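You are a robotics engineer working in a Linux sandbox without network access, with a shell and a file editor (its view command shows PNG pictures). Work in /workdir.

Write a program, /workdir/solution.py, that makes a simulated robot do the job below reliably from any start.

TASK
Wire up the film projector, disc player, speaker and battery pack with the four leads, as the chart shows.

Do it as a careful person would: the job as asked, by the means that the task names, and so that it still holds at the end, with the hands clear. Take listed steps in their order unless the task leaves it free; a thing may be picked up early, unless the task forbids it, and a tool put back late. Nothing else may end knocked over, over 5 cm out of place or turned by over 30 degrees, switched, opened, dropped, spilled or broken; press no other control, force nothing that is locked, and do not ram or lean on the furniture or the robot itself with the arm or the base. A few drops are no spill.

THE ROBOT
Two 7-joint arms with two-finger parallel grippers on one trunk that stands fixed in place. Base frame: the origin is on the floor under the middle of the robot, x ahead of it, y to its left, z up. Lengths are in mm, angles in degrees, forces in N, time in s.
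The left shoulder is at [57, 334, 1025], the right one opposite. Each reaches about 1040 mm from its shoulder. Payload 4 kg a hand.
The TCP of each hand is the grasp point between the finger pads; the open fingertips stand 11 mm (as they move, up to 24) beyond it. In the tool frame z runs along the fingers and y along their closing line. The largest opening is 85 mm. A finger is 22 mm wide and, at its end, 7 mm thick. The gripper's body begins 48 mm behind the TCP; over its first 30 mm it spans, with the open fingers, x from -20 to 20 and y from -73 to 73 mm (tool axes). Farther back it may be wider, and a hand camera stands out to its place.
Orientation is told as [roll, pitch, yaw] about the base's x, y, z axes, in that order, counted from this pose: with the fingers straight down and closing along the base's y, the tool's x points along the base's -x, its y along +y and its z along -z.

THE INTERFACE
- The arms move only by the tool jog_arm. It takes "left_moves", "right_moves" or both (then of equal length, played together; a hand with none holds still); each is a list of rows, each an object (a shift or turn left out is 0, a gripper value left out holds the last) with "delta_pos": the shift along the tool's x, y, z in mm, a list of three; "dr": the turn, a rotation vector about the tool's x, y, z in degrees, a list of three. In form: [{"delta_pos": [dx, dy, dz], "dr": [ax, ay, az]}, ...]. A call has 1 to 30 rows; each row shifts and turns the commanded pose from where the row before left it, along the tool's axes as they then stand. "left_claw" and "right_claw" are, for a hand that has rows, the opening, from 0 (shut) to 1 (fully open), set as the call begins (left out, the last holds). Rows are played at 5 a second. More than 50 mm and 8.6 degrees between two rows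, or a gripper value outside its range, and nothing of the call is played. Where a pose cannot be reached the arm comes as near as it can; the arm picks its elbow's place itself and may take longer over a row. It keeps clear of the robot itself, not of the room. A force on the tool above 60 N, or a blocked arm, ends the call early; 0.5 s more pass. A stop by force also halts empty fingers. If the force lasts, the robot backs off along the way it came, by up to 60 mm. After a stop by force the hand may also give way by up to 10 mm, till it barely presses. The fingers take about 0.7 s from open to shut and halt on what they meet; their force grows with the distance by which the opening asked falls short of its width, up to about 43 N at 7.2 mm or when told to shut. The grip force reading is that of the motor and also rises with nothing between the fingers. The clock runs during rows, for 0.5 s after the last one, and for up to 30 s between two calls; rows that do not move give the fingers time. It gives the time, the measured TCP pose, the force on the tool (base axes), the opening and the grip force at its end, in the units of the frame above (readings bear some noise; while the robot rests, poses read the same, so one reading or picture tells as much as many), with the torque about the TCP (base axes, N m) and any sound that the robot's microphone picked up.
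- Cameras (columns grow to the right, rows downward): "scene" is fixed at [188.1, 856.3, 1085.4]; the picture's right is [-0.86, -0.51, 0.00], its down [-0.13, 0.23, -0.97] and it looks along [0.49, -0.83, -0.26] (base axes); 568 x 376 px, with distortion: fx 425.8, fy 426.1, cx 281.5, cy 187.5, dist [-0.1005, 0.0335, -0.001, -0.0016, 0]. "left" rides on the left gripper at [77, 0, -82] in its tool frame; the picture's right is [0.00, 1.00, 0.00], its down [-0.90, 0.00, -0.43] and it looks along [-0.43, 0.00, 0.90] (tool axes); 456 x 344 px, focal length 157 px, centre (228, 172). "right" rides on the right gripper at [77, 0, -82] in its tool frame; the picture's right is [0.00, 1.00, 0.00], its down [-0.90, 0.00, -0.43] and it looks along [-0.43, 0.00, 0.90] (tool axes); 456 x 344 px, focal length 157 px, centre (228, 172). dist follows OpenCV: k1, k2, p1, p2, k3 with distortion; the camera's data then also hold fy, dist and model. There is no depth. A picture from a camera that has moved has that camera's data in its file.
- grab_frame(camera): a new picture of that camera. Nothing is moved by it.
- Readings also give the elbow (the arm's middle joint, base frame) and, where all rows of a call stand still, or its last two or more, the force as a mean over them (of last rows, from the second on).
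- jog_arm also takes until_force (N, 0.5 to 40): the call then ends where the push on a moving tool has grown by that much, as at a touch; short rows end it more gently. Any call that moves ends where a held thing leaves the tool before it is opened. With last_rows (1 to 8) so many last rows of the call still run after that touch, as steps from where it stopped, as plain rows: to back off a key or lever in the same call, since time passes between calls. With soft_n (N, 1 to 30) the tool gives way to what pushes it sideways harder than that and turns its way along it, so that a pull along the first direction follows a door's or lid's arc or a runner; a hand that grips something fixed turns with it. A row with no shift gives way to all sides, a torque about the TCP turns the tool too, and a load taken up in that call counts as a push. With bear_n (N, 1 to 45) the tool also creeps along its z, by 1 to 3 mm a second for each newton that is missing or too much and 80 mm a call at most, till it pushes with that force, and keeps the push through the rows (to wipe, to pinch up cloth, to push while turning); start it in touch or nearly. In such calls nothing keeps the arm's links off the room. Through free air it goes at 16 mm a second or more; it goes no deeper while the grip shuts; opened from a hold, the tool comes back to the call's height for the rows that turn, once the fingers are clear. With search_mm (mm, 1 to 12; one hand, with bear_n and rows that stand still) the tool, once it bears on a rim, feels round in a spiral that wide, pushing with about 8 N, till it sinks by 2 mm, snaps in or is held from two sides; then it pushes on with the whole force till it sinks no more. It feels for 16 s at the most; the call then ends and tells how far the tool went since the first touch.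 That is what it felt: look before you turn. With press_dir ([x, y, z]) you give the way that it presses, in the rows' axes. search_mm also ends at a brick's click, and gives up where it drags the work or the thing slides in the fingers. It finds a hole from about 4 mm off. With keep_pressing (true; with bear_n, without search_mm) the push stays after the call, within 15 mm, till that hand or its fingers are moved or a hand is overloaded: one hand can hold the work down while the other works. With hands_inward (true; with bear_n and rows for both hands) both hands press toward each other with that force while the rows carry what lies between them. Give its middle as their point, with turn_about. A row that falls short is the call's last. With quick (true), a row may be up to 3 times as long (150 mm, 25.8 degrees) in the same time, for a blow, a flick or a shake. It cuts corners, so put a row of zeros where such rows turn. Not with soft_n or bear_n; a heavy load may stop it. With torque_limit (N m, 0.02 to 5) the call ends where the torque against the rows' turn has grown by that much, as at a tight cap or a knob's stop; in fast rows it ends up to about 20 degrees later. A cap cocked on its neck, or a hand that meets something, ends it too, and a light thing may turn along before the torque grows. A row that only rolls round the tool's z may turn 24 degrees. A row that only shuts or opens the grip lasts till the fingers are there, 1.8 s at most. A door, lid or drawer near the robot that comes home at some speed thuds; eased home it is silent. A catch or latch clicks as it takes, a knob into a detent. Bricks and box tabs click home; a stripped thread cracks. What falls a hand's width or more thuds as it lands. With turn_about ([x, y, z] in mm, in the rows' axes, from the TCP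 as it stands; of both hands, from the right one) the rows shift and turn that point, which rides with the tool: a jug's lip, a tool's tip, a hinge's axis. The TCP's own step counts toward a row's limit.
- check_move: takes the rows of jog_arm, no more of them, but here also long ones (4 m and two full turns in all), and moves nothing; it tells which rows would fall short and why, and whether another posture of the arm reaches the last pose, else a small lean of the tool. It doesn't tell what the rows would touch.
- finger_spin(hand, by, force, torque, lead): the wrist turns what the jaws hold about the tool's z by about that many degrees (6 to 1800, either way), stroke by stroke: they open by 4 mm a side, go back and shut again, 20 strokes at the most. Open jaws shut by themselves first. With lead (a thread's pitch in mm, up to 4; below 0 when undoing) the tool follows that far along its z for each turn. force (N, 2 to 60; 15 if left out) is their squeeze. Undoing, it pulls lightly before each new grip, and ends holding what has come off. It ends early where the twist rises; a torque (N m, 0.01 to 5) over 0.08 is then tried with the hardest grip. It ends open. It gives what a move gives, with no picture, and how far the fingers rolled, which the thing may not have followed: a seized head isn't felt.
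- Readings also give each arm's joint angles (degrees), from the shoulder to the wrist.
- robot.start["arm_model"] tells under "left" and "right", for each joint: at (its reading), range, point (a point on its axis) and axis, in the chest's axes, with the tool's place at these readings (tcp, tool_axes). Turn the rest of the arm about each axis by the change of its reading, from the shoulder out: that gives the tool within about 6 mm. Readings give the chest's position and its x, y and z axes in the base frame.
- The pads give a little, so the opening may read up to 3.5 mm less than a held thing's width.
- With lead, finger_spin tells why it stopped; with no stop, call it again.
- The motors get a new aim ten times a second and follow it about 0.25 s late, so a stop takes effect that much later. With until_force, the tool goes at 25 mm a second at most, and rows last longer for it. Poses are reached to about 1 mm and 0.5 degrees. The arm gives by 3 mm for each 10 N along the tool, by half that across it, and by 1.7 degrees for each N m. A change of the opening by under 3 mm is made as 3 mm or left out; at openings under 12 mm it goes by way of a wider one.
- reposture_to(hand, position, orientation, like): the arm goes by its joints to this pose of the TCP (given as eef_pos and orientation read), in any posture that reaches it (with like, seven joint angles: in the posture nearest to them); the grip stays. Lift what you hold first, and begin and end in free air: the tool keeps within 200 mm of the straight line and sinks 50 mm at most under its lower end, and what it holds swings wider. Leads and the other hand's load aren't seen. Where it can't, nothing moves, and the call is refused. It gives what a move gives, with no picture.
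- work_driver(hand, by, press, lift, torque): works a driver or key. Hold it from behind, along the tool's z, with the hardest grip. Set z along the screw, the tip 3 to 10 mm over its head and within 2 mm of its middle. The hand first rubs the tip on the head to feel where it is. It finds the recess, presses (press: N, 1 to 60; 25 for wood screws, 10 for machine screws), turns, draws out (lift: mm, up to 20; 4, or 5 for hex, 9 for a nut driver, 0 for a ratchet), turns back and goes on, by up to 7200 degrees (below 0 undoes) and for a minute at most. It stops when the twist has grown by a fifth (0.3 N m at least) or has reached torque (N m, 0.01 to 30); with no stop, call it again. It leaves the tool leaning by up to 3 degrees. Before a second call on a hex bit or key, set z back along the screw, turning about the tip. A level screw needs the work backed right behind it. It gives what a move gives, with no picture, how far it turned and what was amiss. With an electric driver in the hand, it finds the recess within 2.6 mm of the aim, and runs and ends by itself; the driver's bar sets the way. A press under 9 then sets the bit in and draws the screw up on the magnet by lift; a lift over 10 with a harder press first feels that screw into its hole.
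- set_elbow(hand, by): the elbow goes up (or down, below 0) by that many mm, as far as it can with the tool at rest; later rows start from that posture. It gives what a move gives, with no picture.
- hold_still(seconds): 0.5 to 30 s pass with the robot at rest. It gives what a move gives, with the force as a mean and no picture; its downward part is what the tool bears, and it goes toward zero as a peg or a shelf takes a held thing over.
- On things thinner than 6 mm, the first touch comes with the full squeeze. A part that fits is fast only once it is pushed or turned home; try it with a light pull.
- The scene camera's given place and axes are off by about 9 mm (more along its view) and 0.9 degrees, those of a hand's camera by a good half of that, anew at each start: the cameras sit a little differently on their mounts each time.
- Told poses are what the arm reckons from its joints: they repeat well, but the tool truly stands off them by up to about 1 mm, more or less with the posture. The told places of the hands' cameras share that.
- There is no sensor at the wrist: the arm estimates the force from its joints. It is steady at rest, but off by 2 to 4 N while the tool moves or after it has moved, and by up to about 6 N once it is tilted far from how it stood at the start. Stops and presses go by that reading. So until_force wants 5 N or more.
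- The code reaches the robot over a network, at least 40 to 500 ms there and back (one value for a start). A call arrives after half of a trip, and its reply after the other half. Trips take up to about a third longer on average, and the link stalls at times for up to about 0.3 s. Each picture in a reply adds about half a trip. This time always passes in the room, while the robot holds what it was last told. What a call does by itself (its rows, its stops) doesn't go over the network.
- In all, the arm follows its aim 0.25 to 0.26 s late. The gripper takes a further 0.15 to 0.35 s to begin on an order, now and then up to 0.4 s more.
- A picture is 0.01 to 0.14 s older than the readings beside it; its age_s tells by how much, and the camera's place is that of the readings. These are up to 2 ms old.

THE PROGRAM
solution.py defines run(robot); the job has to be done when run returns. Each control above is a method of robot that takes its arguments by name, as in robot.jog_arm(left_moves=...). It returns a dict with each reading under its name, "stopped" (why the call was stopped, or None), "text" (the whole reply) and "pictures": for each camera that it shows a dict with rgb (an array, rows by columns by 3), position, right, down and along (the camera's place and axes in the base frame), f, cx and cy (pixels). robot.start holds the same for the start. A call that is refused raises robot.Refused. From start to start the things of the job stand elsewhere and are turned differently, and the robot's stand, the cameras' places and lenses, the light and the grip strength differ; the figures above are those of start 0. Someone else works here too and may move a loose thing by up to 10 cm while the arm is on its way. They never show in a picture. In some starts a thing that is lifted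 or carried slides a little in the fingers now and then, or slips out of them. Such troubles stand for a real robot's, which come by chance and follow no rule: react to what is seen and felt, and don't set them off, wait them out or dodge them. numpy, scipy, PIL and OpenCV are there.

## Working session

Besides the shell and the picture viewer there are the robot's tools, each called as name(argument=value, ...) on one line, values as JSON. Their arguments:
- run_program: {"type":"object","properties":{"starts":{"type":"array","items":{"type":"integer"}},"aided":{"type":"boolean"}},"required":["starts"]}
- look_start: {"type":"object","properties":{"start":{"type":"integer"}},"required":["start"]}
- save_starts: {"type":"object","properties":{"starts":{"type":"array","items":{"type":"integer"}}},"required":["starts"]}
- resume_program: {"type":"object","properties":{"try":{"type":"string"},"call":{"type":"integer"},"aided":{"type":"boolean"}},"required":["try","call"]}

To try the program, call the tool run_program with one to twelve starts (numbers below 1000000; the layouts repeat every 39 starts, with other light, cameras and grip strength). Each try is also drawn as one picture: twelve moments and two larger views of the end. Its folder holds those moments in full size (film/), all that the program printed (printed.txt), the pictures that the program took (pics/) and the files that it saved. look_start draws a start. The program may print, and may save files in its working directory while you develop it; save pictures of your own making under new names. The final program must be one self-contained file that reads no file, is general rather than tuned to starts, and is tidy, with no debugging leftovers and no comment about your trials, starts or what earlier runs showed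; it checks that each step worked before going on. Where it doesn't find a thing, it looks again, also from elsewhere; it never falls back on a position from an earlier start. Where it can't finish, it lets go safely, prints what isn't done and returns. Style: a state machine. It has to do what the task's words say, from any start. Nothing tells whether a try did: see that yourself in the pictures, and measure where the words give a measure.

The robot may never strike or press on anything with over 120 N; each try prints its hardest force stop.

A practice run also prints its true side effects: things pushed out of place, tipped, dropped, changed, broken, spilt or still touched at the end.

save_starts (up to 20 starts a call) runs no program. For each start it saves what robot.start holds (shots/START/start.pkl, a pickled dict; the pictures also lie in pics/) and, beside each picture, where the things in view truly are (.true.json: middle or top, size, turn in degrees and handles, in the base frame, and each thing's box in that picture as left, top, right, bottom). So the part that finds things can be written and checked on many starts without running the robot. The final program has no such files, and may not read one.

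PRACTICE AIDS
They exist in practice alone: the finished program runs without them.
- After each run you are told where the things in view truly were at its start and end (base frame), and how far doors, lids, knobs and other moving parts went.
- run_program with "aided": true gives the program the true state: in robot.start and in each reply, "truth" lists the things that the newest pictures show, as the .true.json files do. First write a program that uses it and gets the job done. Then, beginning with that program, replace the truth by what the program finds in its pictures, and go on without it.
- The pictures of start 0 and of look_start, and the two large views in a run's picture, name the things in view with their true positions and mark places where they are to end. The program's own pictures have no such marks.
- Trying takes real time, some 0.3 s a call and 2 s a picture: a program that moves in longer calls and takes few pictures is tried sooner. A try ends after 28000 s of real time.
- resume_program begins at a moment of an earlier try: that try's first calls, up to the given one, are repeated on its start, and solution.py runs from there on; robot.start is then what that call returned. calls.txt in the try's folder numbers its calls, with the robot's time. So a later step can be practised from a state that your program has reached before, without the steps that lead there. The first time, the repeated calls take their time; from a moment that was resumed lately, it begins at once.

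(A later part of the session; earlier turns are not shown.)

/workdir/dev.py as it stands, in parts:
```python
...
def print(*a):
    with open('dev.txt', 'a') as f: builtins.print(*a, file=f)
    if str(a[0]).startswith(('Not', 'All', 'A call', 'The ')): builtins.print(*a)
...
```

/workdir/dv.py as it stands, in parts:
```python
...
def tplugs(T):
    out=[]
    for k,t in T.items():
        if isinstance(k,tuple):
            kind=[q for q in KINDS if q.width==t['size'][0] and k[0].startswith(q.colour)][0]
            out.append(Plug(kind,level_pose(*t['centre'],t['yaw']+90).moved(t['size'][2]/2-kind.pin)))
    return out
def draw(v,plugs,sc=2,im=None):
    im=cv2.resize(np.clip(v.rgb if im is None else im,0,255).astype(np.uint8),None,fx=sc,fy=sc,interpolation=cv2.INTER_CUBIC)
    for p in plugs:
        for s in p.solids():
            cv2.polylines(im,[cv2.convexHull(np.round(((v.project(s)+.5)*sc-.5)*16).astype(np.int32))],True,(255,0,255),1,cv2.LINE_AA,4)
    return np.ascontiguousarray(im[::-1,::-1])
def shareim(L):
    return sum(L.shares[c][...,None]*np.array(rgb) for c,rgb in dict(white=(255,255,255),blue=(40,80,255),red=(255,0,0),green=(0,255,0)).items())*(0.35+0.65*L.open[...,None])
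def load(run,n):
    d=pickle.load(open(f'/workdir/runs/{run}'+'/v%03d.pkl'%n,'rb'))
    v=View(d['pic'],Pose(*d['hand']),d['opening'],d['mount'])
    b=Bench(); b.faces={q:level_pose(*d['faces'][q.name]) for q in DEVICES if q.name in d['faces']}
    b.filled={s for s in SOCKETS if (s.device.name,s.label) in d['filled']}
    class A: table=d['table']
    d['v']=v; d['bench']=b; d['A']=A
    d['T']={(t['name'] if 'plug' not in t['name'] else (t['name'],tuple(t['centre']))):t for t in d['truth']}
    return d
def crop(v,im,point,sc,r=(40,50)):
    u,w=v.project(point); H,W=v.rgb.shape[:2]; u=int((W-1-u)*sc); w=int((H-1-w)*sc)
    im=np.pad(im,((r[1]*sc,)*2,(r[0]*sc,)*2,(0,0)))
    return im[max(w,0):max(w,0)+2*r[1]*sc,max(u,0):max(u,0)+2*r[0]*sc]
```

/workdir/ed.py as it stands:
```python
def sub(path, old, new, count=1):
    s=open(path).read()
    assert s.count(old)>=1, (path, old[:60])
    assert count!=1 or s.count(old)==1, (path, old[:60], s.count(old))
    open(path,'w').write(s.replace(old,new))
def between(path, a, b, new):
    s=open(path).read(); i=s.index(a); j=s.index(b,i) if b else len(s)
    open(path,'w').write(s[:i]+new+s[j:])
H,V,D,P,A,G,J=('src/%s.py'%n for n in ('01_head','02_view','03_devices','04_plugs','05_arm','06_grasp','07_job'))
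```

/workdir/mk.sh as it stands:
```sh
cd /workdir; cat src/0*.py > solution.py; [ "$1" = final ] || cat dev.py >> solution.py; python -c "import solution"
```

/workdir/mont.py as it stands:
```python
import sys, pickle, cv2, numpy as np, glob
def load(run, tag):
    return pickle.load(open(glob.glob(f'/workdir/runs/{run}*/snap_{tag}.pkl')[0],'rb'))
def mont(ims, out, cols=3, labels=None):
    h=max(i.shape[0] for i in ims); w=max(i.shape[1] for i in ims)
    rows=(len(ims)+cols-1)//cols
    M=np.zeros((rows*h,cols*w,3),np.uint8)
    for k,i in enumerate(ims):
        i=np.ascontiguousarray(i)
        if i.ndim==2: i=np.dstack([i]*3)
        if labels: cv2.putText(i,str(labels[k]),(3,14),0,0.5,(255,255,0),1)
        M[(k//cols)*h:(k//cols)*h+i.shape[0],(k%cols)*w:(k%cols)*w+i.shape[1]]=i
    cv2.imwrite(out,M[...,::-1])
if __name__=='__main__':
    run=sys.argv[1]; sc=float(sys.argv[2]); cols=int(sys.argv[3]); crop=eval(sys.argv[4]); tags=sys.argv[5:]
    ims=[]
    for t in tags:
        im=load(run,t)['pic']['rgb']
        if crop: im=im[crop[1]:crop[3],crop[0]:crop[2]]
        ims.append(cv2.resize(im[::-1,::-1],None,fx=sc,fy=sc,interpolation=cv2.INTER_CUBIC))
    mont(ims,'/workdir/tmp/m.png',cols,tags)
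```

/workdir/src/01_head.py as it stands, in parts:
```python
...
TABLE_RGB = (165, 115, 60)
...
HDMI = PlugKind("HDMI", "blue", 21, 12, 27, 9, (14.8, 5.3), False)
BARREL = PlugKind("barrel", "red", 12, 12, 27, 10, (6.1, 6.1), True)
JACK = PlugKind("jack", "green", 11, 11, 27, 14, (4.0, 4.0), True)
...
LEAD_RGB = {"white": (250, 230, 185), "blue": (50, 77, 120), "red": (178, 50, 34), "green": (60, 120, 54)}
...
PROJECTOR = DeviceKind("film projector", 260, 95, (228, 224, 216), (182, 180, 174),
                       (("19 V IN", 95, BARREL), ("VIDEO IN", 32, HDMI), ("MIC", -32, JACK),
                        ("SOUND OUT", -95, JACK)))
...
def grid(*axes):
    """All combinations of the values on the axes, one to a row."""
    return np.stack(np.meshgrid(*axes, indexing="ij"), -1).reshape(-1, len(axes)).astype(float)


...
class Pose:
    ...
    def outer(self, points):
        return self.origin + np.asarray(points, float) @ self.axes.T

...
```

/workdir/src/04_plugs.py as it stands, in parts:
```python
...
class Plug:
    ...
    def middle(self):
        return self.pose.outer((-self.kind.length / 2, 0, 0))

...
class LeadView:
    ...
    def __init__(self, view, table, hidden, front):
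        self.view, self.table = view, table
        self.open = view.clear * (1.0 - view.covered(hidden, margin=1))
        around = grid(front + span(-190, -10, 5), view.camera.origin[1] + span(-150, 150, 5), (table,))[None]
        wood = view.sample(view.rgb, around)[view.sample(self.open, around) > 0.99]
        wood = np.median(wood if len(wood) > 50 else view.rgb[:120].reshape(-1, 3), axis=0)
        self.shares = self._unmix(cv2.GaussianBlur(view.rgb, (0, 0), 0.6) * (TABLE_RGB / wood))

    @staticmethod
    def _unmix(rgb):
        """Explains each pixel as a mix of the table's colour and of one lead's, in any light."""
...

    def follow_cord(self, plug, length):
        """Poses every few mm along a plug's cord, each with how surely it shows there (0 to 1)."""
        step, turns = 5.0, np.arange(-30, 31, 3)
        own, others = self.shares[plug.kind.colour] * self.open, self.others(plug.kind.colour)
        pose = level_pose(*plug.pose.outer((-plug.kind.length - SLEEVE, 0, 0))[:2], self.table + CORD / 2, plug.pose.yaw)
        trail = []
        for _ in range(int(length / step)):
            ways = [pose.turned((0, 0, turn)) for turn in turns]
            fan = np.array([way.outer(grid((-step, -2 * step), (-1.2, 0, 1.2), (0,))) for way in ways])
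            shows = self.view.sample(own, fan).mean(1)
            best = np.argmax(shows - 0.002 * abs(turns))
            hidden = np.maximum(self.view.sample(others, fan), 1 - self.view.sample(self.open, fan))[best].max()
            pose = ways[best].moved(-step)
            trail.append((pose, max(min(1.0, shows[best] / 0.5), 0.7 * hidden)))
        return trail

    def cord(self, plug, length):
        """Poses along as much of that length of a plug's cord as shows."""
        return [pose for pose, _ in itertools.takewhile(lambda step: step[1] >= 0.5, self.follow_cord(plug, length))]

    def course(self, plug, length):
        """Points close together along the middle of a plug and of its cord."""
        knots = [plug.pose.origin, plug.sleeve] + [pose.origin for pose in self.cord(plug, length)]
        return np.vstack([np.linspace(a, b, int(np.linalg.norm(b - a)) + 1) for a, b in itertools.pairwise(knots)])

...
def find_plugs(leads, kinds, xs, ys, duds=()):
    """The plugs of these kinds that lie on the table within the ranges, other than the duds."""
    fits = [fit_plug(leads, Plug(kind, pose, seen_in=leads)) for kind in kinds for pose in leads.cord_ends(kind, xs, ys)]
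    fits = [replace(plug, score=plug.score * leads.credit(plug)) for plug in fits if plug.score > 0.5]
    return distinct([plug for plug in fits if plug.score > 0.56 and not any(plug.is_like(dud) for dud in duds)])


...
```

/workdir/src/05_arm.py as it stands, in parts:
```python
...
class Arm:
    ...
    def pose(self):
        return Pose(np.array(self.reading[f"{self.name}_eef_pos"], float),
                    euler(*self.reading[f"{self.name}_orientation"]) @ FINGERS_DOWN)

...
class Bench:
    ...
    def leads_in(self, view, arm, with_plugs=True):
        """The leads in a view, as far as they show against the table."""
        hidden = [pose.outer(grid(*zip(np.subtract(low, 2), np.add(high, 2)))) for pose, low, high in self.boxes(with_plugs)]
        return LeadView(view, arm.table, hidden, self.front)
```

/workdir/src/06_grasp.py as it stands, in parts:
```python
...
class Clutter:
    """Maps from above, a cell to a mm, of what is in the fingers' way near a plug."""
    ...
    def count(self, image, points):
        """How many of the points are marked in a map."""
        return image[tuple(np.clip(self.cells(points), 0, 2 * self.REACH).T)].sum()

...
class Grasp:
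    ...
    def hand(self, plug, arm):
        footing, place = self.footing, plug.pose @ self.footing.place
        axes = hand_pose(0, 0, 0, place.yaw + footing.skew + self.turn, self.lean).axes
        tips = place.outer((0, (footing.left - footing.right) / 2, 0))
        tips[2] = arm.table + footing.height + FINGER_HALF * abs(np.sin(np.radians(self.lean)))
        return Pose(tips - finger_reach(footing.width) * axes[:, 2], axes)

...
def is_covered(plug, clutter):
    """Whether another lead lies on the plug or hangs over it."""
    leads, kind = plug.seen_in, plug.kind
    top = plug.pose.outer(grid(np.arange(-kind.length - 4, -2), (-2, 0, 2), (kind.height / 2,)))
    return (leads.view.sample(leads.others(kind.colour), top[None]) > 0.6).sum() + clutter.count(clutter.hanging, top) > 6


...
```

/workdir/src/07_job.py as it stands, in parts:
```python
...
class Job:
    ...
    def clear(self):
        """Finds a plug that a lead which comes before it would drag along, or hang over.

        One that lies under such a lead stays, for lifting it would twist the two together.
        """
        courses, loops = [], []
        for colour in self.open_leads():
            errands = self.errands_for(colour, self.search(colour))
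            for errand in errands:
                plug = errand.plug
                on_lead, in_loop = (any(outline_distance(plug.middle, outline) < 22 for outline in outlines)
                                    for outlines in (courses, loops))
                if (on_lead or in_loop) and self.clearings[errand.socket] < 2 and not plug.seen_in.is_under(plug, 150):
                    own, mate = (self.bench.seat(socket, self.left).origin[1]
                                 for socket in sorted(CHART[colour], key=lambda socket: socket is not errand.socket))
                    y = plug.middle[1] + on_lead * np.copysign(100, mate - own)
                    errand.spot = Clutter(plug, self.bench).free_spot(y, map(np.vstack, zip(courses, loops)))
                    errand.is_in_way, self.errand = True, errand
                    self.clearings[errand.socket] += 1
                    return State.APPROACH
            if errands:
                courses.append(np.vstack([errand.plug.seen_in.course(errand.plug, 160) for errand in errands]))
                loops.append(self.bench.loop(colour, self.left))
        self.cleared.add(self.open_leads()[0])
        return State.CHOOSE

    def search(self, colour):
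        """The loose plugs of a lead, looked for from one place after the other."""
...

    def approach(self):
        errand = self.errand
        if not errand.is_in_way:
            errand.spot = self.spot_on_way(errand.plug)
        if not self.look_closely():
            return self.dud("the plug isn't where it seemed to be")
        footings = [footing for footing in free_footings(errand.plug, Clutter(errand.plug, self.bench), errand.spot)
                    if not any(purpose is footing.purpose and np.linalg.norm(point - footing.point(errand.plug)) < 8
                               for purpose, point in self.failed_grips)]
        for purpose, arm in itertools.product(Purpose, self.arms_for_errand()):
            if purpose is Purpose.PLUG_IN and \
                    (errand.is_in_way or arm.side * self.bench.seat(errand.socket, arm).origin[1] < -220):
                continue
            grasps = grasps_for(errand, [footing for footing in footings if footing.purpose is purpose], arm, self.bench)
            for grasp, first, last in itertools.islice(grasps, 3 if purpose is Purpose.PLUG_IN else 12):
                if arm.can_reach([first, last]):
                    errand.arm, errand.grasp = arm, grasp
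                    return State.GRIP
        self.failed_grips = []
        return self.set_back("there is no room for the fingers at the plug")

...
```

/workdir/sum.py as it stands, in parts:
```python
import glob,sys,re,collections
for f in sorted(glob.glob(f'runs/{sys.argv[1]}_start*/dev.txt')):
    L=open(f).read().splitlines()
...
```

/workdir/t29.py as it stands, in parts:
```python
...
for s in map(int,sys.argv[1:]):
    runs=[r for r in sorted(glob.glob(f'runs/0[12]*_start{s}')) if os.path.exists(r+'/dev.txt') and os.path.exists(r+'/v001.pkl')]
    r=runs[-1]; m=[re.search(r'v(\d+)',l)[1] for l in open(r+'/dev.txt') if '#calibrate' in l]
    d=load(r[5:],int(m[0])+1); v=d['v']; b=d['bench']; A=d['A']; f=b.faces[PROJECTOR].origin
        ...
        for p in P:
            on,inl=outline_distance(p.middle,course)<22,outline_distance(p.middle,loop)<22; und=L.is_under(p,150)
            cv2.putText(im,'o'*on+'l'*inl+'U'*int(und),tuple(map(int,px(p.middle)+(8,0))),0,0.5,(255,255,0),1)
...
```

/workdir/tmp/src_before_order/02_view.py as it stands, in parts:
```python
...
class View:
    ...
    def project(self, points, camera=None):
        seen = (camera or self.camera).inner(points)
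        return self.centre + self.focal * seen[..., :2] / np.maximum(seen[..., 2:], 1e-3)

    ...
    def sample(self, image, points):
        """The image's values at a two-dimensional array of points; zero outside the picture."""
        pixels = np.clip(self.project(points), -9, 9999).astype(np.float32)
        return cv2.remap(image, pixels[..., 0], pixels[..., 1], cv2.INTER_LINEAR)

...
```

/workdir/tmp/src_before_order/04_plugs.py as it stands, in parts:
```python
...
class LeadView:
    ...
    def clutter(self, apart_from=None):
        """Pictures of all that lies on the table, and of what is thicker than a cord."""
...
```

View /workdir/tmp/m.png

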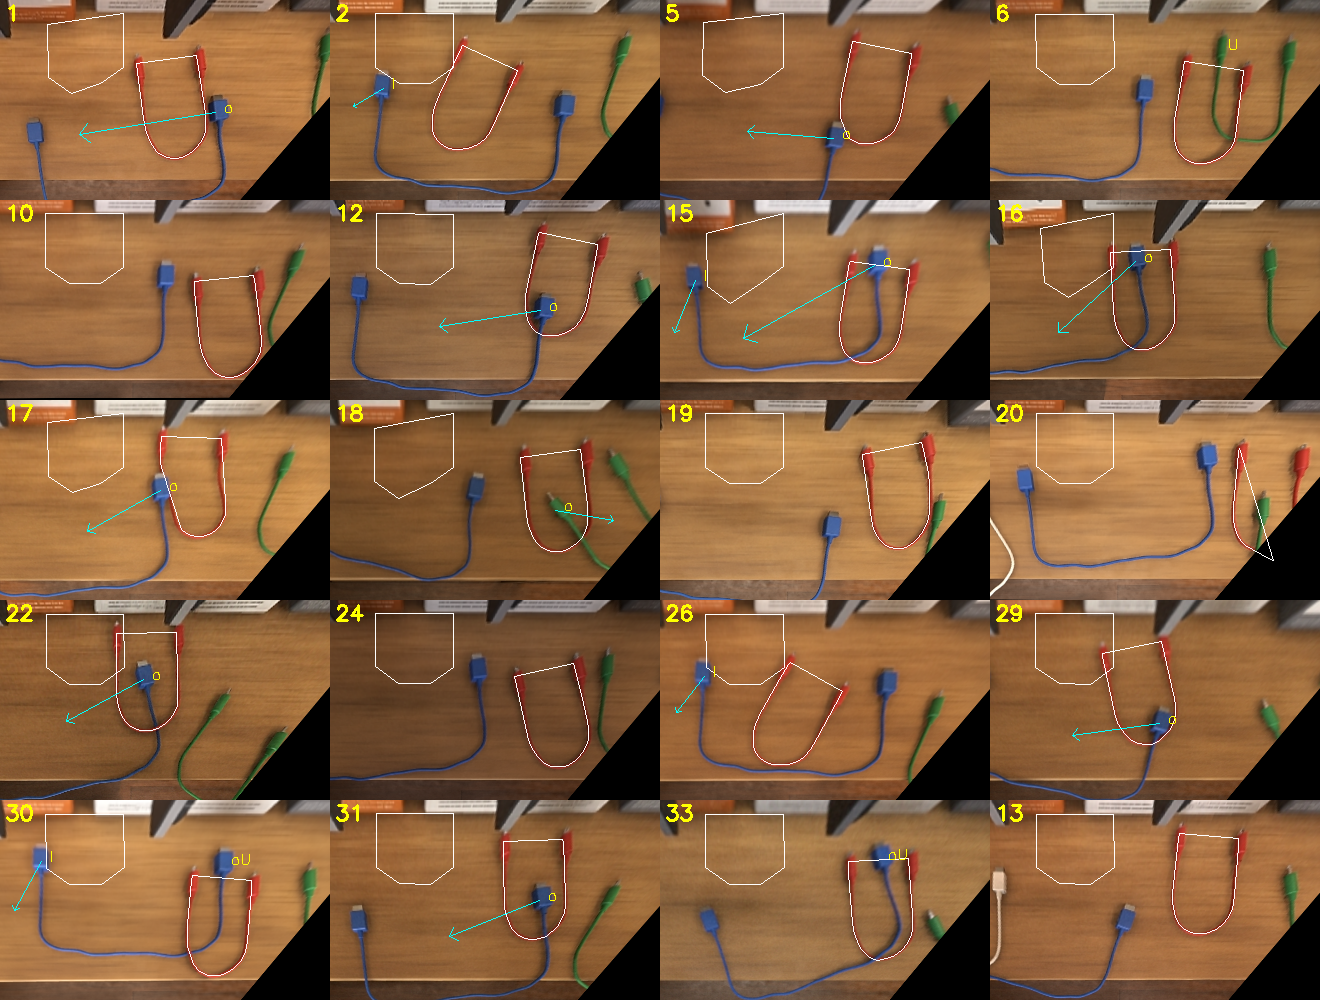

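```bash
cd /workdir && cat > t30.py <<'E'
from dv import *
import re,os,sys
from PIL import Image
tiles=[]
for s in map(int,sys.argv[1:]):
    runs=[r for r in sorted(glob.glob(f'runs/0[12]*_start{s}')) if os.path.exists(r+'/dev.txt') and os.path.exists(r+'/v001.pkl')]
    r=runs[-1]; m=[re.search(r'v(\d+)',l)[1] for l in open(r+'/dev.txt') if '#calibrate' in l]
    d=load(r[5:],int(m[0])+1); v=d['v']; b=d['bench']; A=d['A']; f=b.faces[PROJECTOR].origin
    L=b.leads_in(v,A); xs,ys=b.front+np.arange(-340,70,2.),v.hand.origin[1]+np.arange(-270,271,2.)
    best=None
    red=find_plugs(L,[BARREL],xs,ys)[:2]; rc=np.vstack([L.course(p,180) for p in red])
    for p in find_plugs(L,[HDMI],xs,ys)[:2]+find_plugs(L,[JACK],xs,ys)[:2]:
        c=L.course(p,190); D=np.linalg.norm(c[:,None,:2]-rc[None,:,:2],axis=-1); i,j=np.unravel_index(D.argmin(),D.shape)
        if D.min()<2.5:
            S=lambda col,pts:(100*v.sample(L.shares[col],pts[None])[0]).astype(int)
            sl=lambda c,i:c[max(i-12,0):i+13:2]
            k=p.kind.colour
            print(s,k,'at',i,'own',S(k,sl(c,i)).min(),'red',S('red',sl(c,i)).max(),'| on red: own',S('red',sl(rc,j)).min(),k,S(k,sl(rc,j)).max(), '| others max',{q:S(q,c).max() for q in L.shares if q!=k})
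            tiles.append(np.vstack([crop(v,draw(v,[],6,im),c[i],6,(15,15)) for im in (None,shareim(L))])); cv2.putText(tiles[-1],str(s),(5,20),0,0.7,(255,255,0),2)
Image.fromarray(np.hstack(tiles)).save('tmp/m.png')
E
python t30.py 6 15 16 18 22 30 31 33 12
```

```text
6 green at 182 own 0 red 100 | on red: own 96 green 0 | others max {'white': np.int64(0), 'blue': np.int64(0), 'red': np.int64(100)}
15 blue at 183 own 84 red 0 | on red: own 0 blue 84 | others max {'white': np.int64(0), 'red': np.int64(0), 'green': np.int64(0)}
16 blue at 156 own 86 red 0 | on red: own 0 blue 86 | others max {'white': np.int64(0), 'red': np.int64(0), 'green': np.int64(0)}
18 green at 73 own 73 red 0 | on red: own 0 green 73 | others max {'white': np.int64(0), 'blue': np.int64(0), 'red': np.int64(0)}
30 blue at 186 own 0 red 68 | on red: own 71 blue 0 | others max {'white': np.int64(0), 'red': np.int64(68), 'green': np.int64(0)}
31 blue at 70 own 75 red 0 | on red: own 0 blue 75 | others max {'white': np.int64(0), 'red': np.int64(0), 'green': np.int64(0)}
33 blue at 189 own 90 red 0 | on red: own 0 blue 89 | others max {'white': np.int64(85), 'red': np.int64(0), 'green': np.int64(0)}
12 blue at 49 own 82 red 0 | on red: own 0 blue 90 | others max {'white': np.int64(0), 'red': np.int64(0), 'green': np.int64(0)}
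```

View /workdir/tmp/m.png

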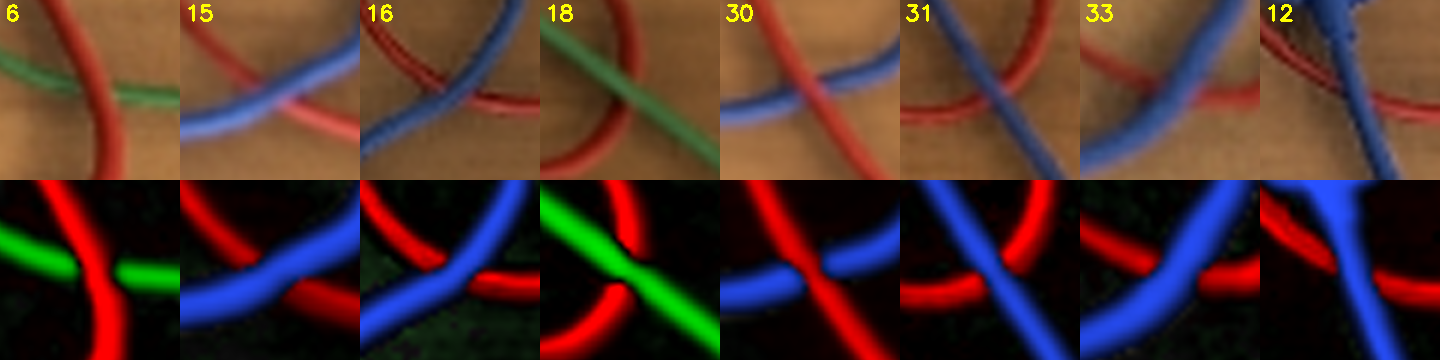

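```bash
cd /workdir && cat > t31.py <<'E'
from dv import *
import re,os,sys
from PIL import Image
tiles=[]
for s in range(39):
    runs=[r for r in sorted(glob.glob(f'runs/0[12]*_start{s}')) if os.path.exists(r+'/dev.txt') and os.path.exists(r+'/v001.pkl')]
    if not runs: continue
    r=runs[-1]; n=1; got=None
    while os.path.exists(r+'/v%03d.pkl'%n):
        d=pickle.load(open(r+'/v%03d.pkl'%n,'rb'))
        if d['arm']=='left' and d['state']=='choose' and d['hand'][0][2]>880: got=n; break
        n+=1
    if not got: continue
    d=load(r[5:],n); v=d['v']; b=d['bench']; f=b.faces[PROJECTOR].origin
    pts=grid(f[0]+20-1.5*np.arange(190),f[1]+540-1.5*np.arange(260),(742,)).reshape(190,260,3)
    im=np.ascontiguousarray(np.clip(v.sample(v.rgb,pts),0,255).astype(np.uint8))
    cv2.putText(im,'%d v%d'%(s,n),(5,20),0,0.6,(255,255,0),2); tiles.append(im)
while len(tiles)%6: tiles.append(0*tiles[0])
Image.fromarray(np.vstack([np.hstack(tiles[i:i+6]) for i in range(0,len(tiles),6)])).save('tmp/m.png')
E
python t31.py
```

```text
(no output)
```

View /workdir/tmp/m.png

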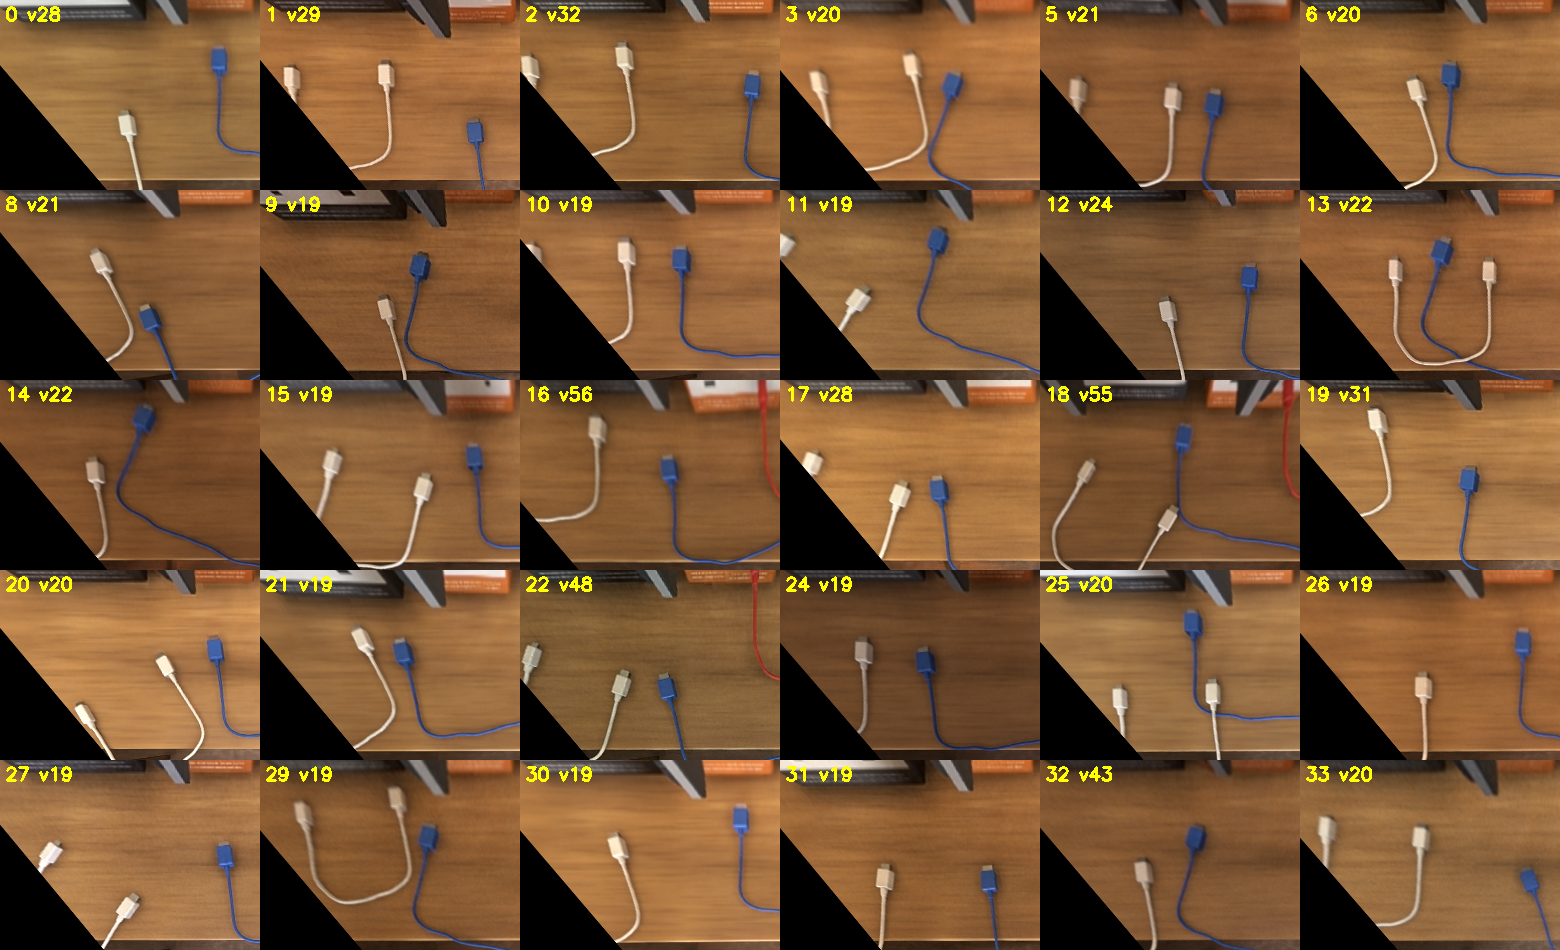

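```bash
cd /workdir && python - <<'E'
from ed import *
between(P,'    def follow_cord','    def course','''    def cord(self, plug, length):
        """Poses every few mm along a plug's cord, as far as it shows within that length."""
        trail = self.follow_cord(plug, length)
        shown = [k + 1 for k, (_, sure) in enumerate(trail) if sure >= 0.5]
        end = next((a for a, b in itertools.pairwise([0, *shown, np.inf]) if b - a > 3))
        return [pose for pose, _ in trail[:end]]

''' .join([open(P).read()[open(P).read().index('    def follow_cord'):open(P).read().index('    def cord(self')], '']))
sub(P,'''        self.shares = self._unmix(cv2.GaussianBlur(view.rgb, (0, 0), 0.6) * (TABLE_RGB / wood))
''','''        self.rgb = (cv2.GaussianBlur(view.rgb, (0, 0), 0.6) * (TABLE_RGB / wood)).astype(np.float32)
        self.shares = self._unmix(self.rgb)
''')
E
sed -n '/def follow_cord/,/def cord_ends/p' src/04_plugs.py | grep -n "def "
cat > t32.py <<'E'
from dv import *
import re,os,sys
for s in range(39):
    runs=[r for r in sorted(glob.glob(f'runs/0[12]*_start{s}')) if os.path.exists(r+'/dev.txt') and os.path.exists(r+'/v001.pkl')]
    if not runs: continue
    r=runs[-1]; n=1; got={}
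    while os.path.exists(r+'/v%03d.pkl'%n) and len(got)<2:
        d=pickle.load(open(r+'/v%03d.pkl'%n,'rb'))
        if d['state']=='choose' and d['hand'][0][2]>880: got.setdefault(d['arm'],n)
        n+=1
    out=[]
    for a,n in got.items():
        d=load(r[5:],n); v=d['v']; b=d['bench']; A=d['A']
        L=b.leads_in(v,A); xs,ys=b.front+np.arange(-340,70,2.),v.hand.origin[1]+np.arange(-270,271,2.)
        for k in (HDMI,JACK) if a=='right' else (HDMI,):
          for p in find_plugs(L,[k],xs,ys)[:2]:
            if (p.middle[1]>b.faces[PROJECTOR].origin[1]+170)!=(a=='left'): continue
            c=L.course(p,180)[None,4:]; c=c[:,(v.sample(L.open,c)[0]>0.99)&(c[0,:,0]>425)]
            w=(v.sample(L.rgb,c)[0]/LEAD_RGB['white']).min(1)
            o=np.max([v.sample(L.shares[q],c)[0] for q in L.shares if q not in(k.colour,'white')],0)
            out.append('%s%s n%d w%.2f o%.2f'%(k.colour[0],a[0],c.shape[1],np.sort(w)[-2],np.sort(o)[-2]))
    print(s,' | '.join(out))
E
python t32.py
```

```text
1:    def follow_cord(self, plug, length):
17:    def cord(self, plug, length):
24:    def course(self, plug, length):
29:    def is_under(self, plug, length):
34:    def cord_ends(self, kind, xs, ys):
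0 bl n235 w0.37 o0.00 | br n232 w0.34 o0.00 | gr n228 w0.37 o0.00
1 bl n96 w0.27 o0.00 | br n133 w0.24 o0.00 | gr n241 w0.31 o0.00
2 bl n210 w0.32 o0.00 | br n142 w0.31 o0.00 | gr n237 w0.42 o0.00
3 bl n198 w0.34 o0.00 | br n74 w0.34 o0.00 | gr n237 w0.31 o0.00 | gr n224 w0.36 o0.00
4 
5 bl n138 w0.32 o0.00 | br n84 w0.31 o0.00 | gr n156 w0.31 o0.00 | gr n136 w0.30 o0.00
6 bl n230 w0.30 o0.00 | br n224 w0.41 o0.46 | gr n225 w0.34 o0.00 | gr n231 w0.33 o0.85
7 
8 bl n102 w0.34 o0.00 | br n232 w0.42 o0.61 | gr n234 w0.36 o0.00 | gr n226 w0.37 o0.00
9 bl n226 w0.27 o0.00 | br n127 w0.32 o0.58 | gr n229 w0.30 o0.00 | gr n235 w0.30 o0.00
10 bl n225 w0.28 o0.00 | br n223 w0.36 o0.54 | gr n237 w0.34 o0.00 | gr n220 w0.33 o0.00
11 bl n229 w0.32 o0.00 | br n218 w0.33 o0.58 | gr n173 w0.31 o0.00 | gr n163 w0.31 o0.00
12 bl n200 w0.27 o0.00 | br n155 w0.32 o0.00 | gr n232 w0.37 o0.00 | gr n231 w0.31 o0.00
13 bl n225 w0.94 o0.00 | br n206 w0.38 o0.62 | gr n230 w0.33 o0.00 | gr n229 w0.32 o0.00
14 bl n242 w0.35 o0.00 | br n184 w0.39 o0.59 | gr n236 w0.37 o0.00 | gr n229 w0.38 o0.00
15 bl n240 w0.37 o0.00 | br n226 w0.40 o0.00 | gr n228 w0.39 o0.00 | gr n226 w0.41 o0.00
16 br n226 w0.29 o0.00 | bl n229 w0.37 o0.00
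17 bl n225 w0.31 o0.00 | br n229 w0.39 o0.57 | gr n239 w0.34 o0.00 | gr n227 w0.35 o0.00
18 br n225 w0.35 o0.00 | gr n145 w0.46 o0.00 | bl n231 w0.44 o0.00
19 bl n139 w0.27 o0.00 | br n100 w0.27 o0.00 | gr n109 w0.28 o0.00 | gr n135 w0.28 o0.00
20 bl n228 w0.29 o0.00 | br n232 w0.31 o0.00 | gr n128 w0.29 o0.00 | gr n116 w0.29 o0.00
21 bl n230 w0.34 o0.00 | br n132 w0.36 o0.88 | gr n226 w0.38 o0.00 | gr n225 w0.39 o0.00
22 br n229 w0.30 o0.68 | gr n158 w0.31 o0.00 | gr n84 w0.29 o0.00 | bl n108 w0.35 o0.00
23 
24 bl n233 w0.30 o0.00 | br n232 w0.34 o0.61 | gr n220 w0.28 o0.00 | gr n238 w0.29 o0.00
25 bl n233 w0.80 o0.00 | br n233 w0.40 o0.54 | gr n218 w0.37 o0.00 | gr n242 w0.34 o0.00
26 bl n235 w0.34 o0.00 | br n219 w0.31 o0.00 | gr n101 w0.28 o0.00 | gr n137 w0.29 o0.00
27 bl n227 w0.35 o0.00 | br n229 w0.35 o0.00 | gr n154 w0.37 o0.00
28 
29 bl n230 w0.33 o0.00 | br n162 w0.31 o0.00 | gr n128 w0.45 o0.00
30 bl n219 w0.40 o0.00 | br n234 w0.33 o0.84 | gr n237 w0.38 o0.00 | gr n236 w0.39 o0.00
31 bl n113 w0.37 o0.00 | br n193 w0.31 o0.00 | gr n124 w0.33 o0.00 | gr n178 w0.33 o0.00
32 bl n222 w0.32 o0.00 | br n98 w0.31 o0.76 | gr n223 w0.28 o0.00 | gr n229 w0.28 o0.00
33 bl n223 w0.34 o0.00 | br n231 w0.29 o0.00 | gr n227 w0.33 o0.00 | gr n221 w0.28 o0.00
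35 
38 
```

```bash
cd /workdir && cat > t33.py <<'E'
from dv import *
import re,os,sys
from PIL import Image
tiles=[]
for s in map(int,sys.argv[1:]):
    runs=[r for r in sorted(glob.glob(f'runs/0[12]*_start{s}')) if os.path.exists(r+'/dev.txt') and os.path.exists(r+'/v001.pkl')]
    r=runs[-1]; n=1
    while True:
        d=pickle.load(open(r+'/v%03d.pkl'%n,'rb'))
        if d['state']=='choose' and d['hand'][0][2]>880 and d['arm']=='right': break
        n+=1
    d=load(r[5:],n); v=d['v']; b=d['bench']; A=d['A']
    L=b.leads_in(v,A); xs,ys=b.front+np.arange(-340,70,2.),v.hand.origin[1]+np.arange(-270,271,2.)
    im=np.clip(v.rgb,0,255).astype(np.uint8).copy()
    for p in find_plugs(L,[HDMI],xs,ys)[:2]:
        c=L.course(p,180)[None]; o=np.max([v.sample(L.shares[q],c)[0] for q in ('red','green')],0)
        for q,w in zip(v.project(c[0]),o): cv2.circle(im,tuple(map(int,q)),2*int(w>0.4),(255,255,0),-1)
    im=np.ascontiguousarray(im[::-1,::-1]); cv2.putText(im,'%d v%d'%(s,n),(5,20),0,0.6,(255,255,0),2); tiles.append(im)
Image.fromarray(np.hstack(tiles)).save('tmp/m.png')
E
python t33.py 8 21 32
```

```text
(no output)
```

View /workdir/tmp/m.png

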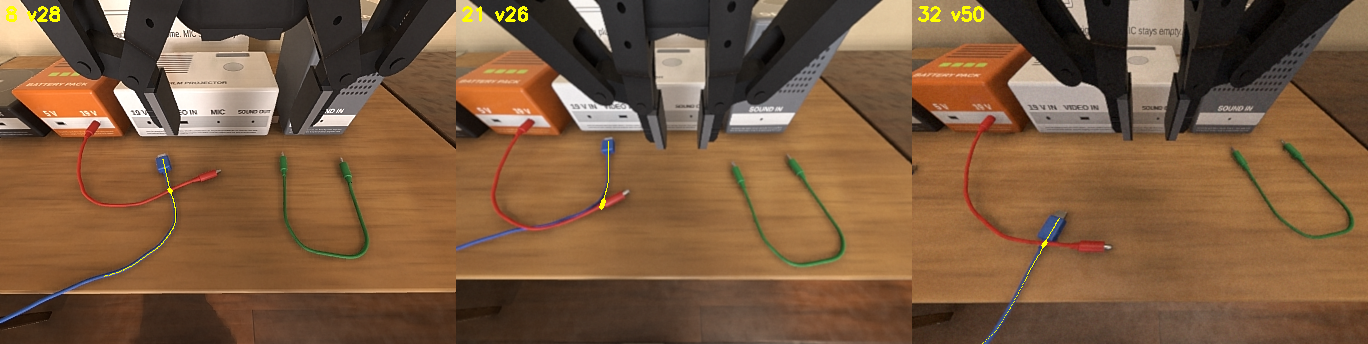

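```bash
cd /workdir && python - <<'E'
from ed import *
between(P,'    def is_under','    def cord_ends','''    def hidden(self, colour, points):
        """At how many of these points on a lead another one shows."""
        is_white = (self.rgb / LEAD_RGB["white"]).min(-1) > 0.62
        others = np.max([share for other, share in self.shares.items() if other not in (colour, "white")], axis=0)
        others = np.where(is_white, colour != "white", others) * self.open
        return (self.view.sample(others.astype(np.float32), points[None]) > 0.4).sum()

    def is_under(self, plug):
        """Whether another lead lies on a plug or on the nearer part of its cord."""
        return self.hidden(plug.kind.colour, self.course(plug, 170)[4:]) > 1

''')
sub(G,'''    leads, kind = plug.seen_in, plug.kind
    top = plug.pose.outer(grid(np.arange(-kind.length - 4, -2), (-2, 0, 2), (kind.height / 2,)))
    return (leads.view.sample(leads.others(kind.colour), top[None]) > 0.6).sum() + clutter.count(clutter.hanging, top) > 6
''','''    top = plug.pose.outer(grid(np.arange(-plug.kind.length - 4, -3), (-2, 0, 2), (plug.kind.height / 2,)))
    return plug.seen_in.hidden(plug.kind.colour, top) + clutter.count(clutter.hanging, top) > 6
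''')
sub(J,'is_under(plug, 150)','is_under(plug)')
sub('t29.py','is_under(p,150)','is_under(p)')
E
cat > t34.py <<'E'
from dv import *
import re,os,sys
# how often is_covered fires on close views
n_all=0
for r in sorted(glob.glob('runs/02[01]*')):
    for f in sorted(glob.glob(r+'/v*.pkl')):
        d=pickle.load(open(f,'rb'))
        if d['state']!='approach': continue
        d=load(r[5:],int(f[-7:-4])); v=d['v']; b=d['bench']; A=d['A']; L=b.leads_in(v,A)
        P=[p for p in tplugs(d['T']) if p.middle[2]<752]
        if not P: continue
        p=min(P,key=lambda p:abs(p.middle[1]-v.hand.origin[1])); p=replace(p,seen_in=L); t=time.time(); C=Clutter(p,b); t=time.time()-t
        top = p.pose.outer(grid(np.arange(-p.kind.length - 4, -3), (-2, 0, 2), (p.kind.height / 2,)))
        h,g=L.hidden(p.kind.colour,top),C.count(C.hanging,top); n_all+=1
        if h or g: print(f[5:],p.kind.name,h,g,round(t,1))
print(n_all)
E
sh mk.sh; python t34.py
```

```text
020_start10/v062.pkl HDMI 0 13 0.4
020_start15/v048.pkl HDMI 9 0 0.4
020_start15/v050.pkl HDMI 10 0 0.4
020_start15/v052.pkl HDMI 11 0 0.4
020_start15/v061.pkl HDMI 0 4 0.5
020_start2/v076.pkl HDMI 25 59 0.4
021_start15/v048.pkl HDMI 13 0 0.5
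021_start15/v051.pkl HDMI 15 0 0.5
021_start15/v053.pkl HDMI 12 0 0.4
021_start15/v062.pkl HDMI 0 3 0.4
021_start15/v076.pkl HDMI 9 0 0.6
021_start15/v078.pkl HDMI 9 0 0.6
021_start15/v081.pkl HDMI 9 0 0.5
021_start15/v083.pkl HDMI 9 0 0.7
021_start15/v085.pkl HDMI 9 0 0.7
021_start15/v087.pkl HDMI 9 0 0.7
021_start15/v090.pkl HDMI 11 0 0.6
021_start15/v092.pkl HDMI 9 0 0.6
021_start15/v095.pkl HDMI 9 0 0.6
021_start15/v097.pkl HDMI 9 0 0.6
021_start15/v099.pkl HDMI 9 0 0.6
021_start15/v101.pkl HDMI 8 0 0.5
021_start15/v103.pkl HDMI 11 0 0.5
021_start15/v106.pkl HDMI 9 0 0.5
021_start15/v108.pkl HDMI 9 0 0.6
021_start15/v110.pkl HDMI 9 0 0.6
021_start15/v113.pkl HDMI 9 0 0.6
021_start15/v115.pkl HDMI 9 0 0.6
021_start15/v118.pkl HDMI 9 0 0.6
021_start15/v120.pkl HDMI 10 0 0.5
021_start15/v122.pkl HDMI 9 0 0.6
021_start15/v124.pkl HDMI 10 0 0.6
021_start15/v126.pkl HDMI 9 0 0.5
021_start15/v129.pkl HDMI 9 0 0.5
021_start15/v131.pkl HDMI 8 0 0.6
021_start15/v134.pkl HDMI 9 0 0.6
021_start15/v136.pkl HDMI 9 0 0.5
021_start15/v139.pkl HDMI 9 0 0.6
021_start15/v141.pkl HDMI 9 0 0.5
021_start15/v143.pkl HDMI 8 0 0.6
021_start21/v062.pkl HDMI 0 10 0.3
021_start24/v062.pkl HDMI 11 17 0.3
021_start26/v062.pkl HDMI 0 12 0.4
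021_start26/v065.pkl HDMI 0 22 0.4
021_start26/v078.pkl HDMI 0 7 0.5
021_start29/v048.pkl HDMI 0 1 0.5
021_start29/v062.pkl HDMI 0 19 0.4
021_start30/v065.pkl HDMI 0 15 0.4
021_start31/v048.pkl HDMI 0 3 0.5
021_start33/v056.pkl HDMI 1 0 0.5
021_start33/v068.pkl HDMI 11 0 0.5
021_start33/v071.pkl HDMI 9 0 0.5
021_start33/v074.pkl HDMI 4 0 0.4
187
```

run_program(starts=[15,33,26,20,13,36], aided=true)

```text
start 15: the program ran to its end; ended at 1534 s after 1154 calls; force stops 0; side effects: none; picture: runs/022_start15/film.png
truly, at the start (base frame, mm): white lead middle [516.0, 391.0, 742.0]; white plug middle [624.0, 432.0, 744.0], turned -107.0 degrees; white plug middle [585.0, 297.0, 745.0], turned -107.0 degrees; blue lead middle [535.0, 79.0, 743.0]; blue plug middle [629.0, 221.0, 746.0], turned -85.0 degrees; blue plug middle [653.0, -47.0, 746.0], turned -87.0 degrees; red lead middle [555.0, -39.0, 742.0]; red plug middle [647.0, -8.0, 746.0], turned -99.0 degrees; red plug middle [634.0, -97.0, 746.0], turned -99.0 degrees; green lead middle [605.0, -295.0, 742.0]; green plug middle [677.0, -221.0, 745.0], turned -73.0 degrees; green plug middle [706.0, -317.0, 745.0], turned -73.0 degrees; battery pack middle [780.0, 228.0, 788.0], turned -90.0 degrees
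truly, at the end (base frame, mm): white lead middle [622.0, 361.0, 761.0]; white plug middle [715.0, 465.0, 776.0], turned -89.0 degrees; white plug middle [686.0, 260.0, 776.0], turned -90.0 degrees; blue lead middle [623.0, 217.0, 762.0]; blue plug middle [716.0, 375.0, 776.0], turned -90.0 degrees; blue plug middle [716.0, 38.0, 776.0], turned -91.0 degrees; red lead middle [618.0, 138.0, 758.0]; red plug middle [686.0, 194.0, 776.0], turned -89.0 degrees; red plug middle [716.0, 100.0, 776.0], turned -89.0 degrees; green lead middle [631.0, -151.0, 761.0]; green plug middle [718.0, -89.0, 776.0], turned -90.0 degrees; green plug middle [718.0, -215.0, 776.0], turned -89.0 degrees
All four leads are plugged in.

start 33: the program ran to its end; ended at 1018 s after 583 calls; force stops 0; side effects: none; picture: runs/022_start33/film.png
truly, at the start (base frame, mm): white lead middle [545.0, 341.0, 742.0]; white plug middle [644.0, 400.0, 744.0], turned -96.0 degrees; white plug middle [630.0, 261.0, 745.0], turned -96.0 degrees; blue lead middle [513.0, -59.0, 743.0]; blue plug middle [568.0, 100.0, 746.0], turned -70.0 degrees; blue plug middle [661.0, -153.0, 746.0], turned -73.0 degrees; red lead middle [562.0, -159.0, 742.0]; red plug middle [646.0, -107.0, 746.0], turned -85.0 degrees; red plug middle [651.0, -197.0, 746.0], turned -87.0 degrees; green lead middle [502.0, -317.0, 742.0]; green plug middle [562.0, -233.0, 745.0], turned -64.0 degrees; green plug middle [605.0, -323.0, 745.0], turned -64.0 degrees; speaker middle [810.0, -315.0, 825.0], turned -90.0 degrees; film projector middle [821.0, -95.0, 788.0], turned -90.0 degrees
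truly, at the end (base frame, mm): white lead middle [632.0, 260.0, 758.0]; white plug middle [714.0, 363.0, 775.0], turned -84.0 degrees; white plug middle [716.0, 163.0, 776.0], turned -90.0 degrees; blue lead middle [626.0, 107.0, 753.0]; blue plug middle [716.0, 274.0, 776.0], turned -87.0 degrees; blue plug middle [716.0, -63.0, 775.0], turned -88.0 degrees; red lead middle [696.0, 2.0, 783.0]; red plug middle [715.0, 96.0, 776.0], turned -88.0 degrees; red plug middle [716.0, 0.0, 776.0], turned -89.0 degrees; green lead middle [630.0, -252.0, 763.0]; green plug middle [718.0, -190.0, 776.0], turned -90.0 degrees; green plug middle [717.0, -315.0, 776.0], turned -90.0 degrees
All four leads are plugged in.

start 26: the program ran to its end; ended at 619 s after 417 calls; force stops 0; side effects: none; picture: runs/022_start26/film.png
truly, at the start (base frame, mm): white lead middle [431.0, 330.0, 741.0]; white plug middle [525.0, 398.0, 744.0], turned -91.0 degrees; white plug middle [523.0, 258.0, 745.0], turned -91.0 degrees; blue lead middle [474.0, -18.0, 742.0]; blue plug middle [586.0, 110.0, 746.0], turned -93.0 degrees; blue plug middle [571.0, -159.0, 746.0], turned -93.0 degrees; red lead middle [499.0, -9.0, 742.0]; red plug middle [596.0, -12.0, 746.0], turned -119.0 degrees; red plug middle [552.0, -90.0, 746.0], turned -119.0 degrees; green lead middle [436.0, -249.0, 742.0]; green plug middle [538.0, -232.0, 745.0], turned -110.0 degrees; green plug middle [504.0, -326.0, 745.0], turned -110.0 degrees; battery pack middle [760.0, 130.0, 788.0], turned -90.0 degrees; disc player middle [760.0, 320.0, 774.0], turned -90.0 degrees; speaker middle [750.0, -314.0, 825.0], turned -88.0 degrees
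truly, at the end (base frame, mm): white lead middle [583.0, 265.0, 757.0]; white plug middle [665.0, 365.0, 776.0], turned -90.0 degrees; white plug middle [665.0, 164.0, 776.0], turned -90.0 degrees; blue lead middle [579.0, 107.0, 753.0]; blue plug middle [666.0, 275.0, 775.0], turned -90.0 degrees; blue plug middle [666.0, -62.0, 776.0], turned -90.0 degrees; red lead middle [581.0, 51.0, 762.0]; red plug middle [666.0, 97.0, 776.0], turned -90.0 degrees; red plug middle [666.0, 0.0, 776.0], turned -90.0 degrees; green lead middle [577.0, -247.0, 761.0]; green plug middle [669.0, -190.0, 776.0], turned -90.0 degrees; green plug middle [659.0, -316.0, 776.0], turned -89.0 degrees; speaker middle [752.0, -314.0, 825.0], turned -88.0 degrees
All four leads are plugged in.

start 20: the program ran to its end; ended at 588 s after 540 calls; force stops 0; side effects: none; picture: runs/022_start20/film.png
truly, at the start (base frame, mm): white lead middle [436.0, 209.0, 741.0]; white plug middle [480.0, 316.0, 744.0], turned -60.0 degrees; white plug middle [552.0, 196.0, 745.0], turned -60.0 degrees; blue lead middle [489.0, -25.0, 742.0]; blue plug middle [575.0, 123.0, 746.0], turned -83.0 degrees; blue plug middle [610.0, -145.0, 746.0], turned -82.0 degrees; red lead middle [524.0, -234.0, 742.0]; red plug middle [613.0, -195.0, 746.0], turned -94.0 degrees; red plug middle [606.0, -285.0, 746.0], turned -94.0 degrees; green lead middle [443.0, -265.0, 743.0]; green plug middle [537.0, -229.0, 746.0], turned -96.0 degrees; green plug middle [529.0, -322.0, 745.0], turned -98.0 degrees
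truly, at the end (base frame, mm): white lead middle [583.0, 264.0, 758.0]; white plug middle [665.0, 364.0, 776.0], turned -89.0 degrees; white plug middle [666.0, 163.0, 776.0], turned -90.0 degrees; blue lead middle [578.0, 107.0, 753.0]; blue plug middle [665.0, 275.0, 776.0], turned -90.0 degrees; blue plug middle [666.0, -62.0, 776.0], turned -90.0 degrees; red lead middle [582.0, 49.0, 760.0]; red plug middle [666.0, 97.0, 776.0], turned -90.0 degrees; red plug middle [666.0, 0.0, 776.0], turned -90.0 degrees; green lead middle [607.0, -225.0, 763.0]; green plug middle [668.0, -314.0, 776.0], turned -91.0 degrees; green plug middle [669.0, -189.0, 776.0], turned -91.0 degrees
All four leads are plugged in.

start 13: the program ran to its end; ended at 561 s after 402 calls; force stops 0; side effects: none; picture: runs/022_start13/film.png
truly, at the start (base frame, mm): white lead middle [533.0, 283.0, 744.0]; white plug middle [628.0, 351.0, 744.0], turned -91.0 degrees; white plug middle [625.0, 211.0, 745.0], turned -92.0 degrees; blue lead middle [510.0, 187.0, 742.0]; blue plug middle [654.0, 281.0, 746.0], turned -109.0 degrees; blue plug middle [569.0, 25.0, 746.0], turned -109.0 degrees; red lead middle [598.0, -93.0, 742.0]; red plug middle [688.0, -57.0, 746.0], turned -96.0 degrees; red plug middle [679.0, -146.0, 746.0], turned -96.0 degrees; green lead middle [541.0, -282.0, 742.0]; green plug middle [624.0, -222.0, 745.0], turned -83.0 degrees; green plug middle [637.0, -321.0, 745.0], turned -83.0 degrees; speaker middle [810.0, -265.0, 825.0], turned -90.0 degrees; film projector middle [821.0, -45.0, 788.0], turned -90.0 degrees
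truly, at the end (base frame, mm): white lead middle [632.0, 312.0, 757.0]; white plug middle [714.0, 414.0, 775.0], turned -87.0 degrees; white plug middle [716.0, 213.0, 776.0], turned -90.0 degrees; blue lead middle [628.0, 159.0, 753.0]; blue plug middle [716.0, 325.0, 776.0], turned -90.0 degrees; blue plug middle [716.0, -12.0, 776.0], turned -90.0 degrees; red lead middle [631.0, 100.0, 762.0]; red plug middle [716.0, 147.0, 776.0], turned -89.0 degrees; red plug middle [717.0, 51.0, 776.0], turned -90.0 degrees; green lead middle [631.0, -200.0, 761.0]; green plug middle [718.0, -139.0, 776.0], turned -90.0 degrees; green plug middle [718.0, -265.0, 776.0], turned -90.0 degrees
All four leads are plugged in.

start 36: the program ran to its end; ended at 668 s after 461 calls; force stops 0; side effects: none; picture: runs/022_start36/film.png
truly, at the start (base frame, mm): white lead middle [407.0, 110.0, 738.0]; white plug middle [487.0, 193.0, 745.0], turned -81.0 degrees; white plug middle [510.0, 55.0, 745.0], turned -81.0 degrees; blue lead middle [465.0, 47.0, 743.0]; blue plug middle [620.0, 118.0, 746.0], turned -117.0 degrees; blue plug middle [496.0, -122.0, 746.0], turned -117.0 degrees; red lead middle [543.0, -169.0, 742.0]; red plug middle [632.0, -122.0, 746.0], turned -93.0 degrees; red plug middle [627.0, -211.0, 746.0], turned -93.0 degrees; green lead middle [516.0, -293.0, 742.0]; green plug middle [612.0, -257.0, 745.0], turned -98.0 degrees; green plug middle [598.0, -356.0, 745.0], turned -98.0 degrees
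truly, at the end (base frame, mm): white lead middle [582.0, 163.0, 756.0]; white plug middle [664.0, 264.0, 775.0], turned -87.0 degrees; white plug middle [666.0, 64.0, 776.0], turned -91.0 degrees; blue lead middle [578.0, 7.0, 753.0]; blue plug middle [666.0, 175.0, 776.0], turned -90.0 degrees; blue plug middle [666.0, -163.0, 776.0], turned -90.0 degrees; red lead middle [581.0, -56.0, 760.0]; red plug middle [666.0, -2.0, 776.0], turned -90.0 degrees; red plug middle [665.0, -100.0, 776.0], turned -90.0 degrees; green lead middle [580.0, -351.0, 764.0]; green plug middle [668.0, -290.0, 776.0], turned -90.0 degrees; red hoop middle [645.0, 787.0, 750.0], turned -90.0 degrees; speaker middle [761.0, -414.0, 825.0], turned -90.0 degrees
All four leads are plugged in.
```

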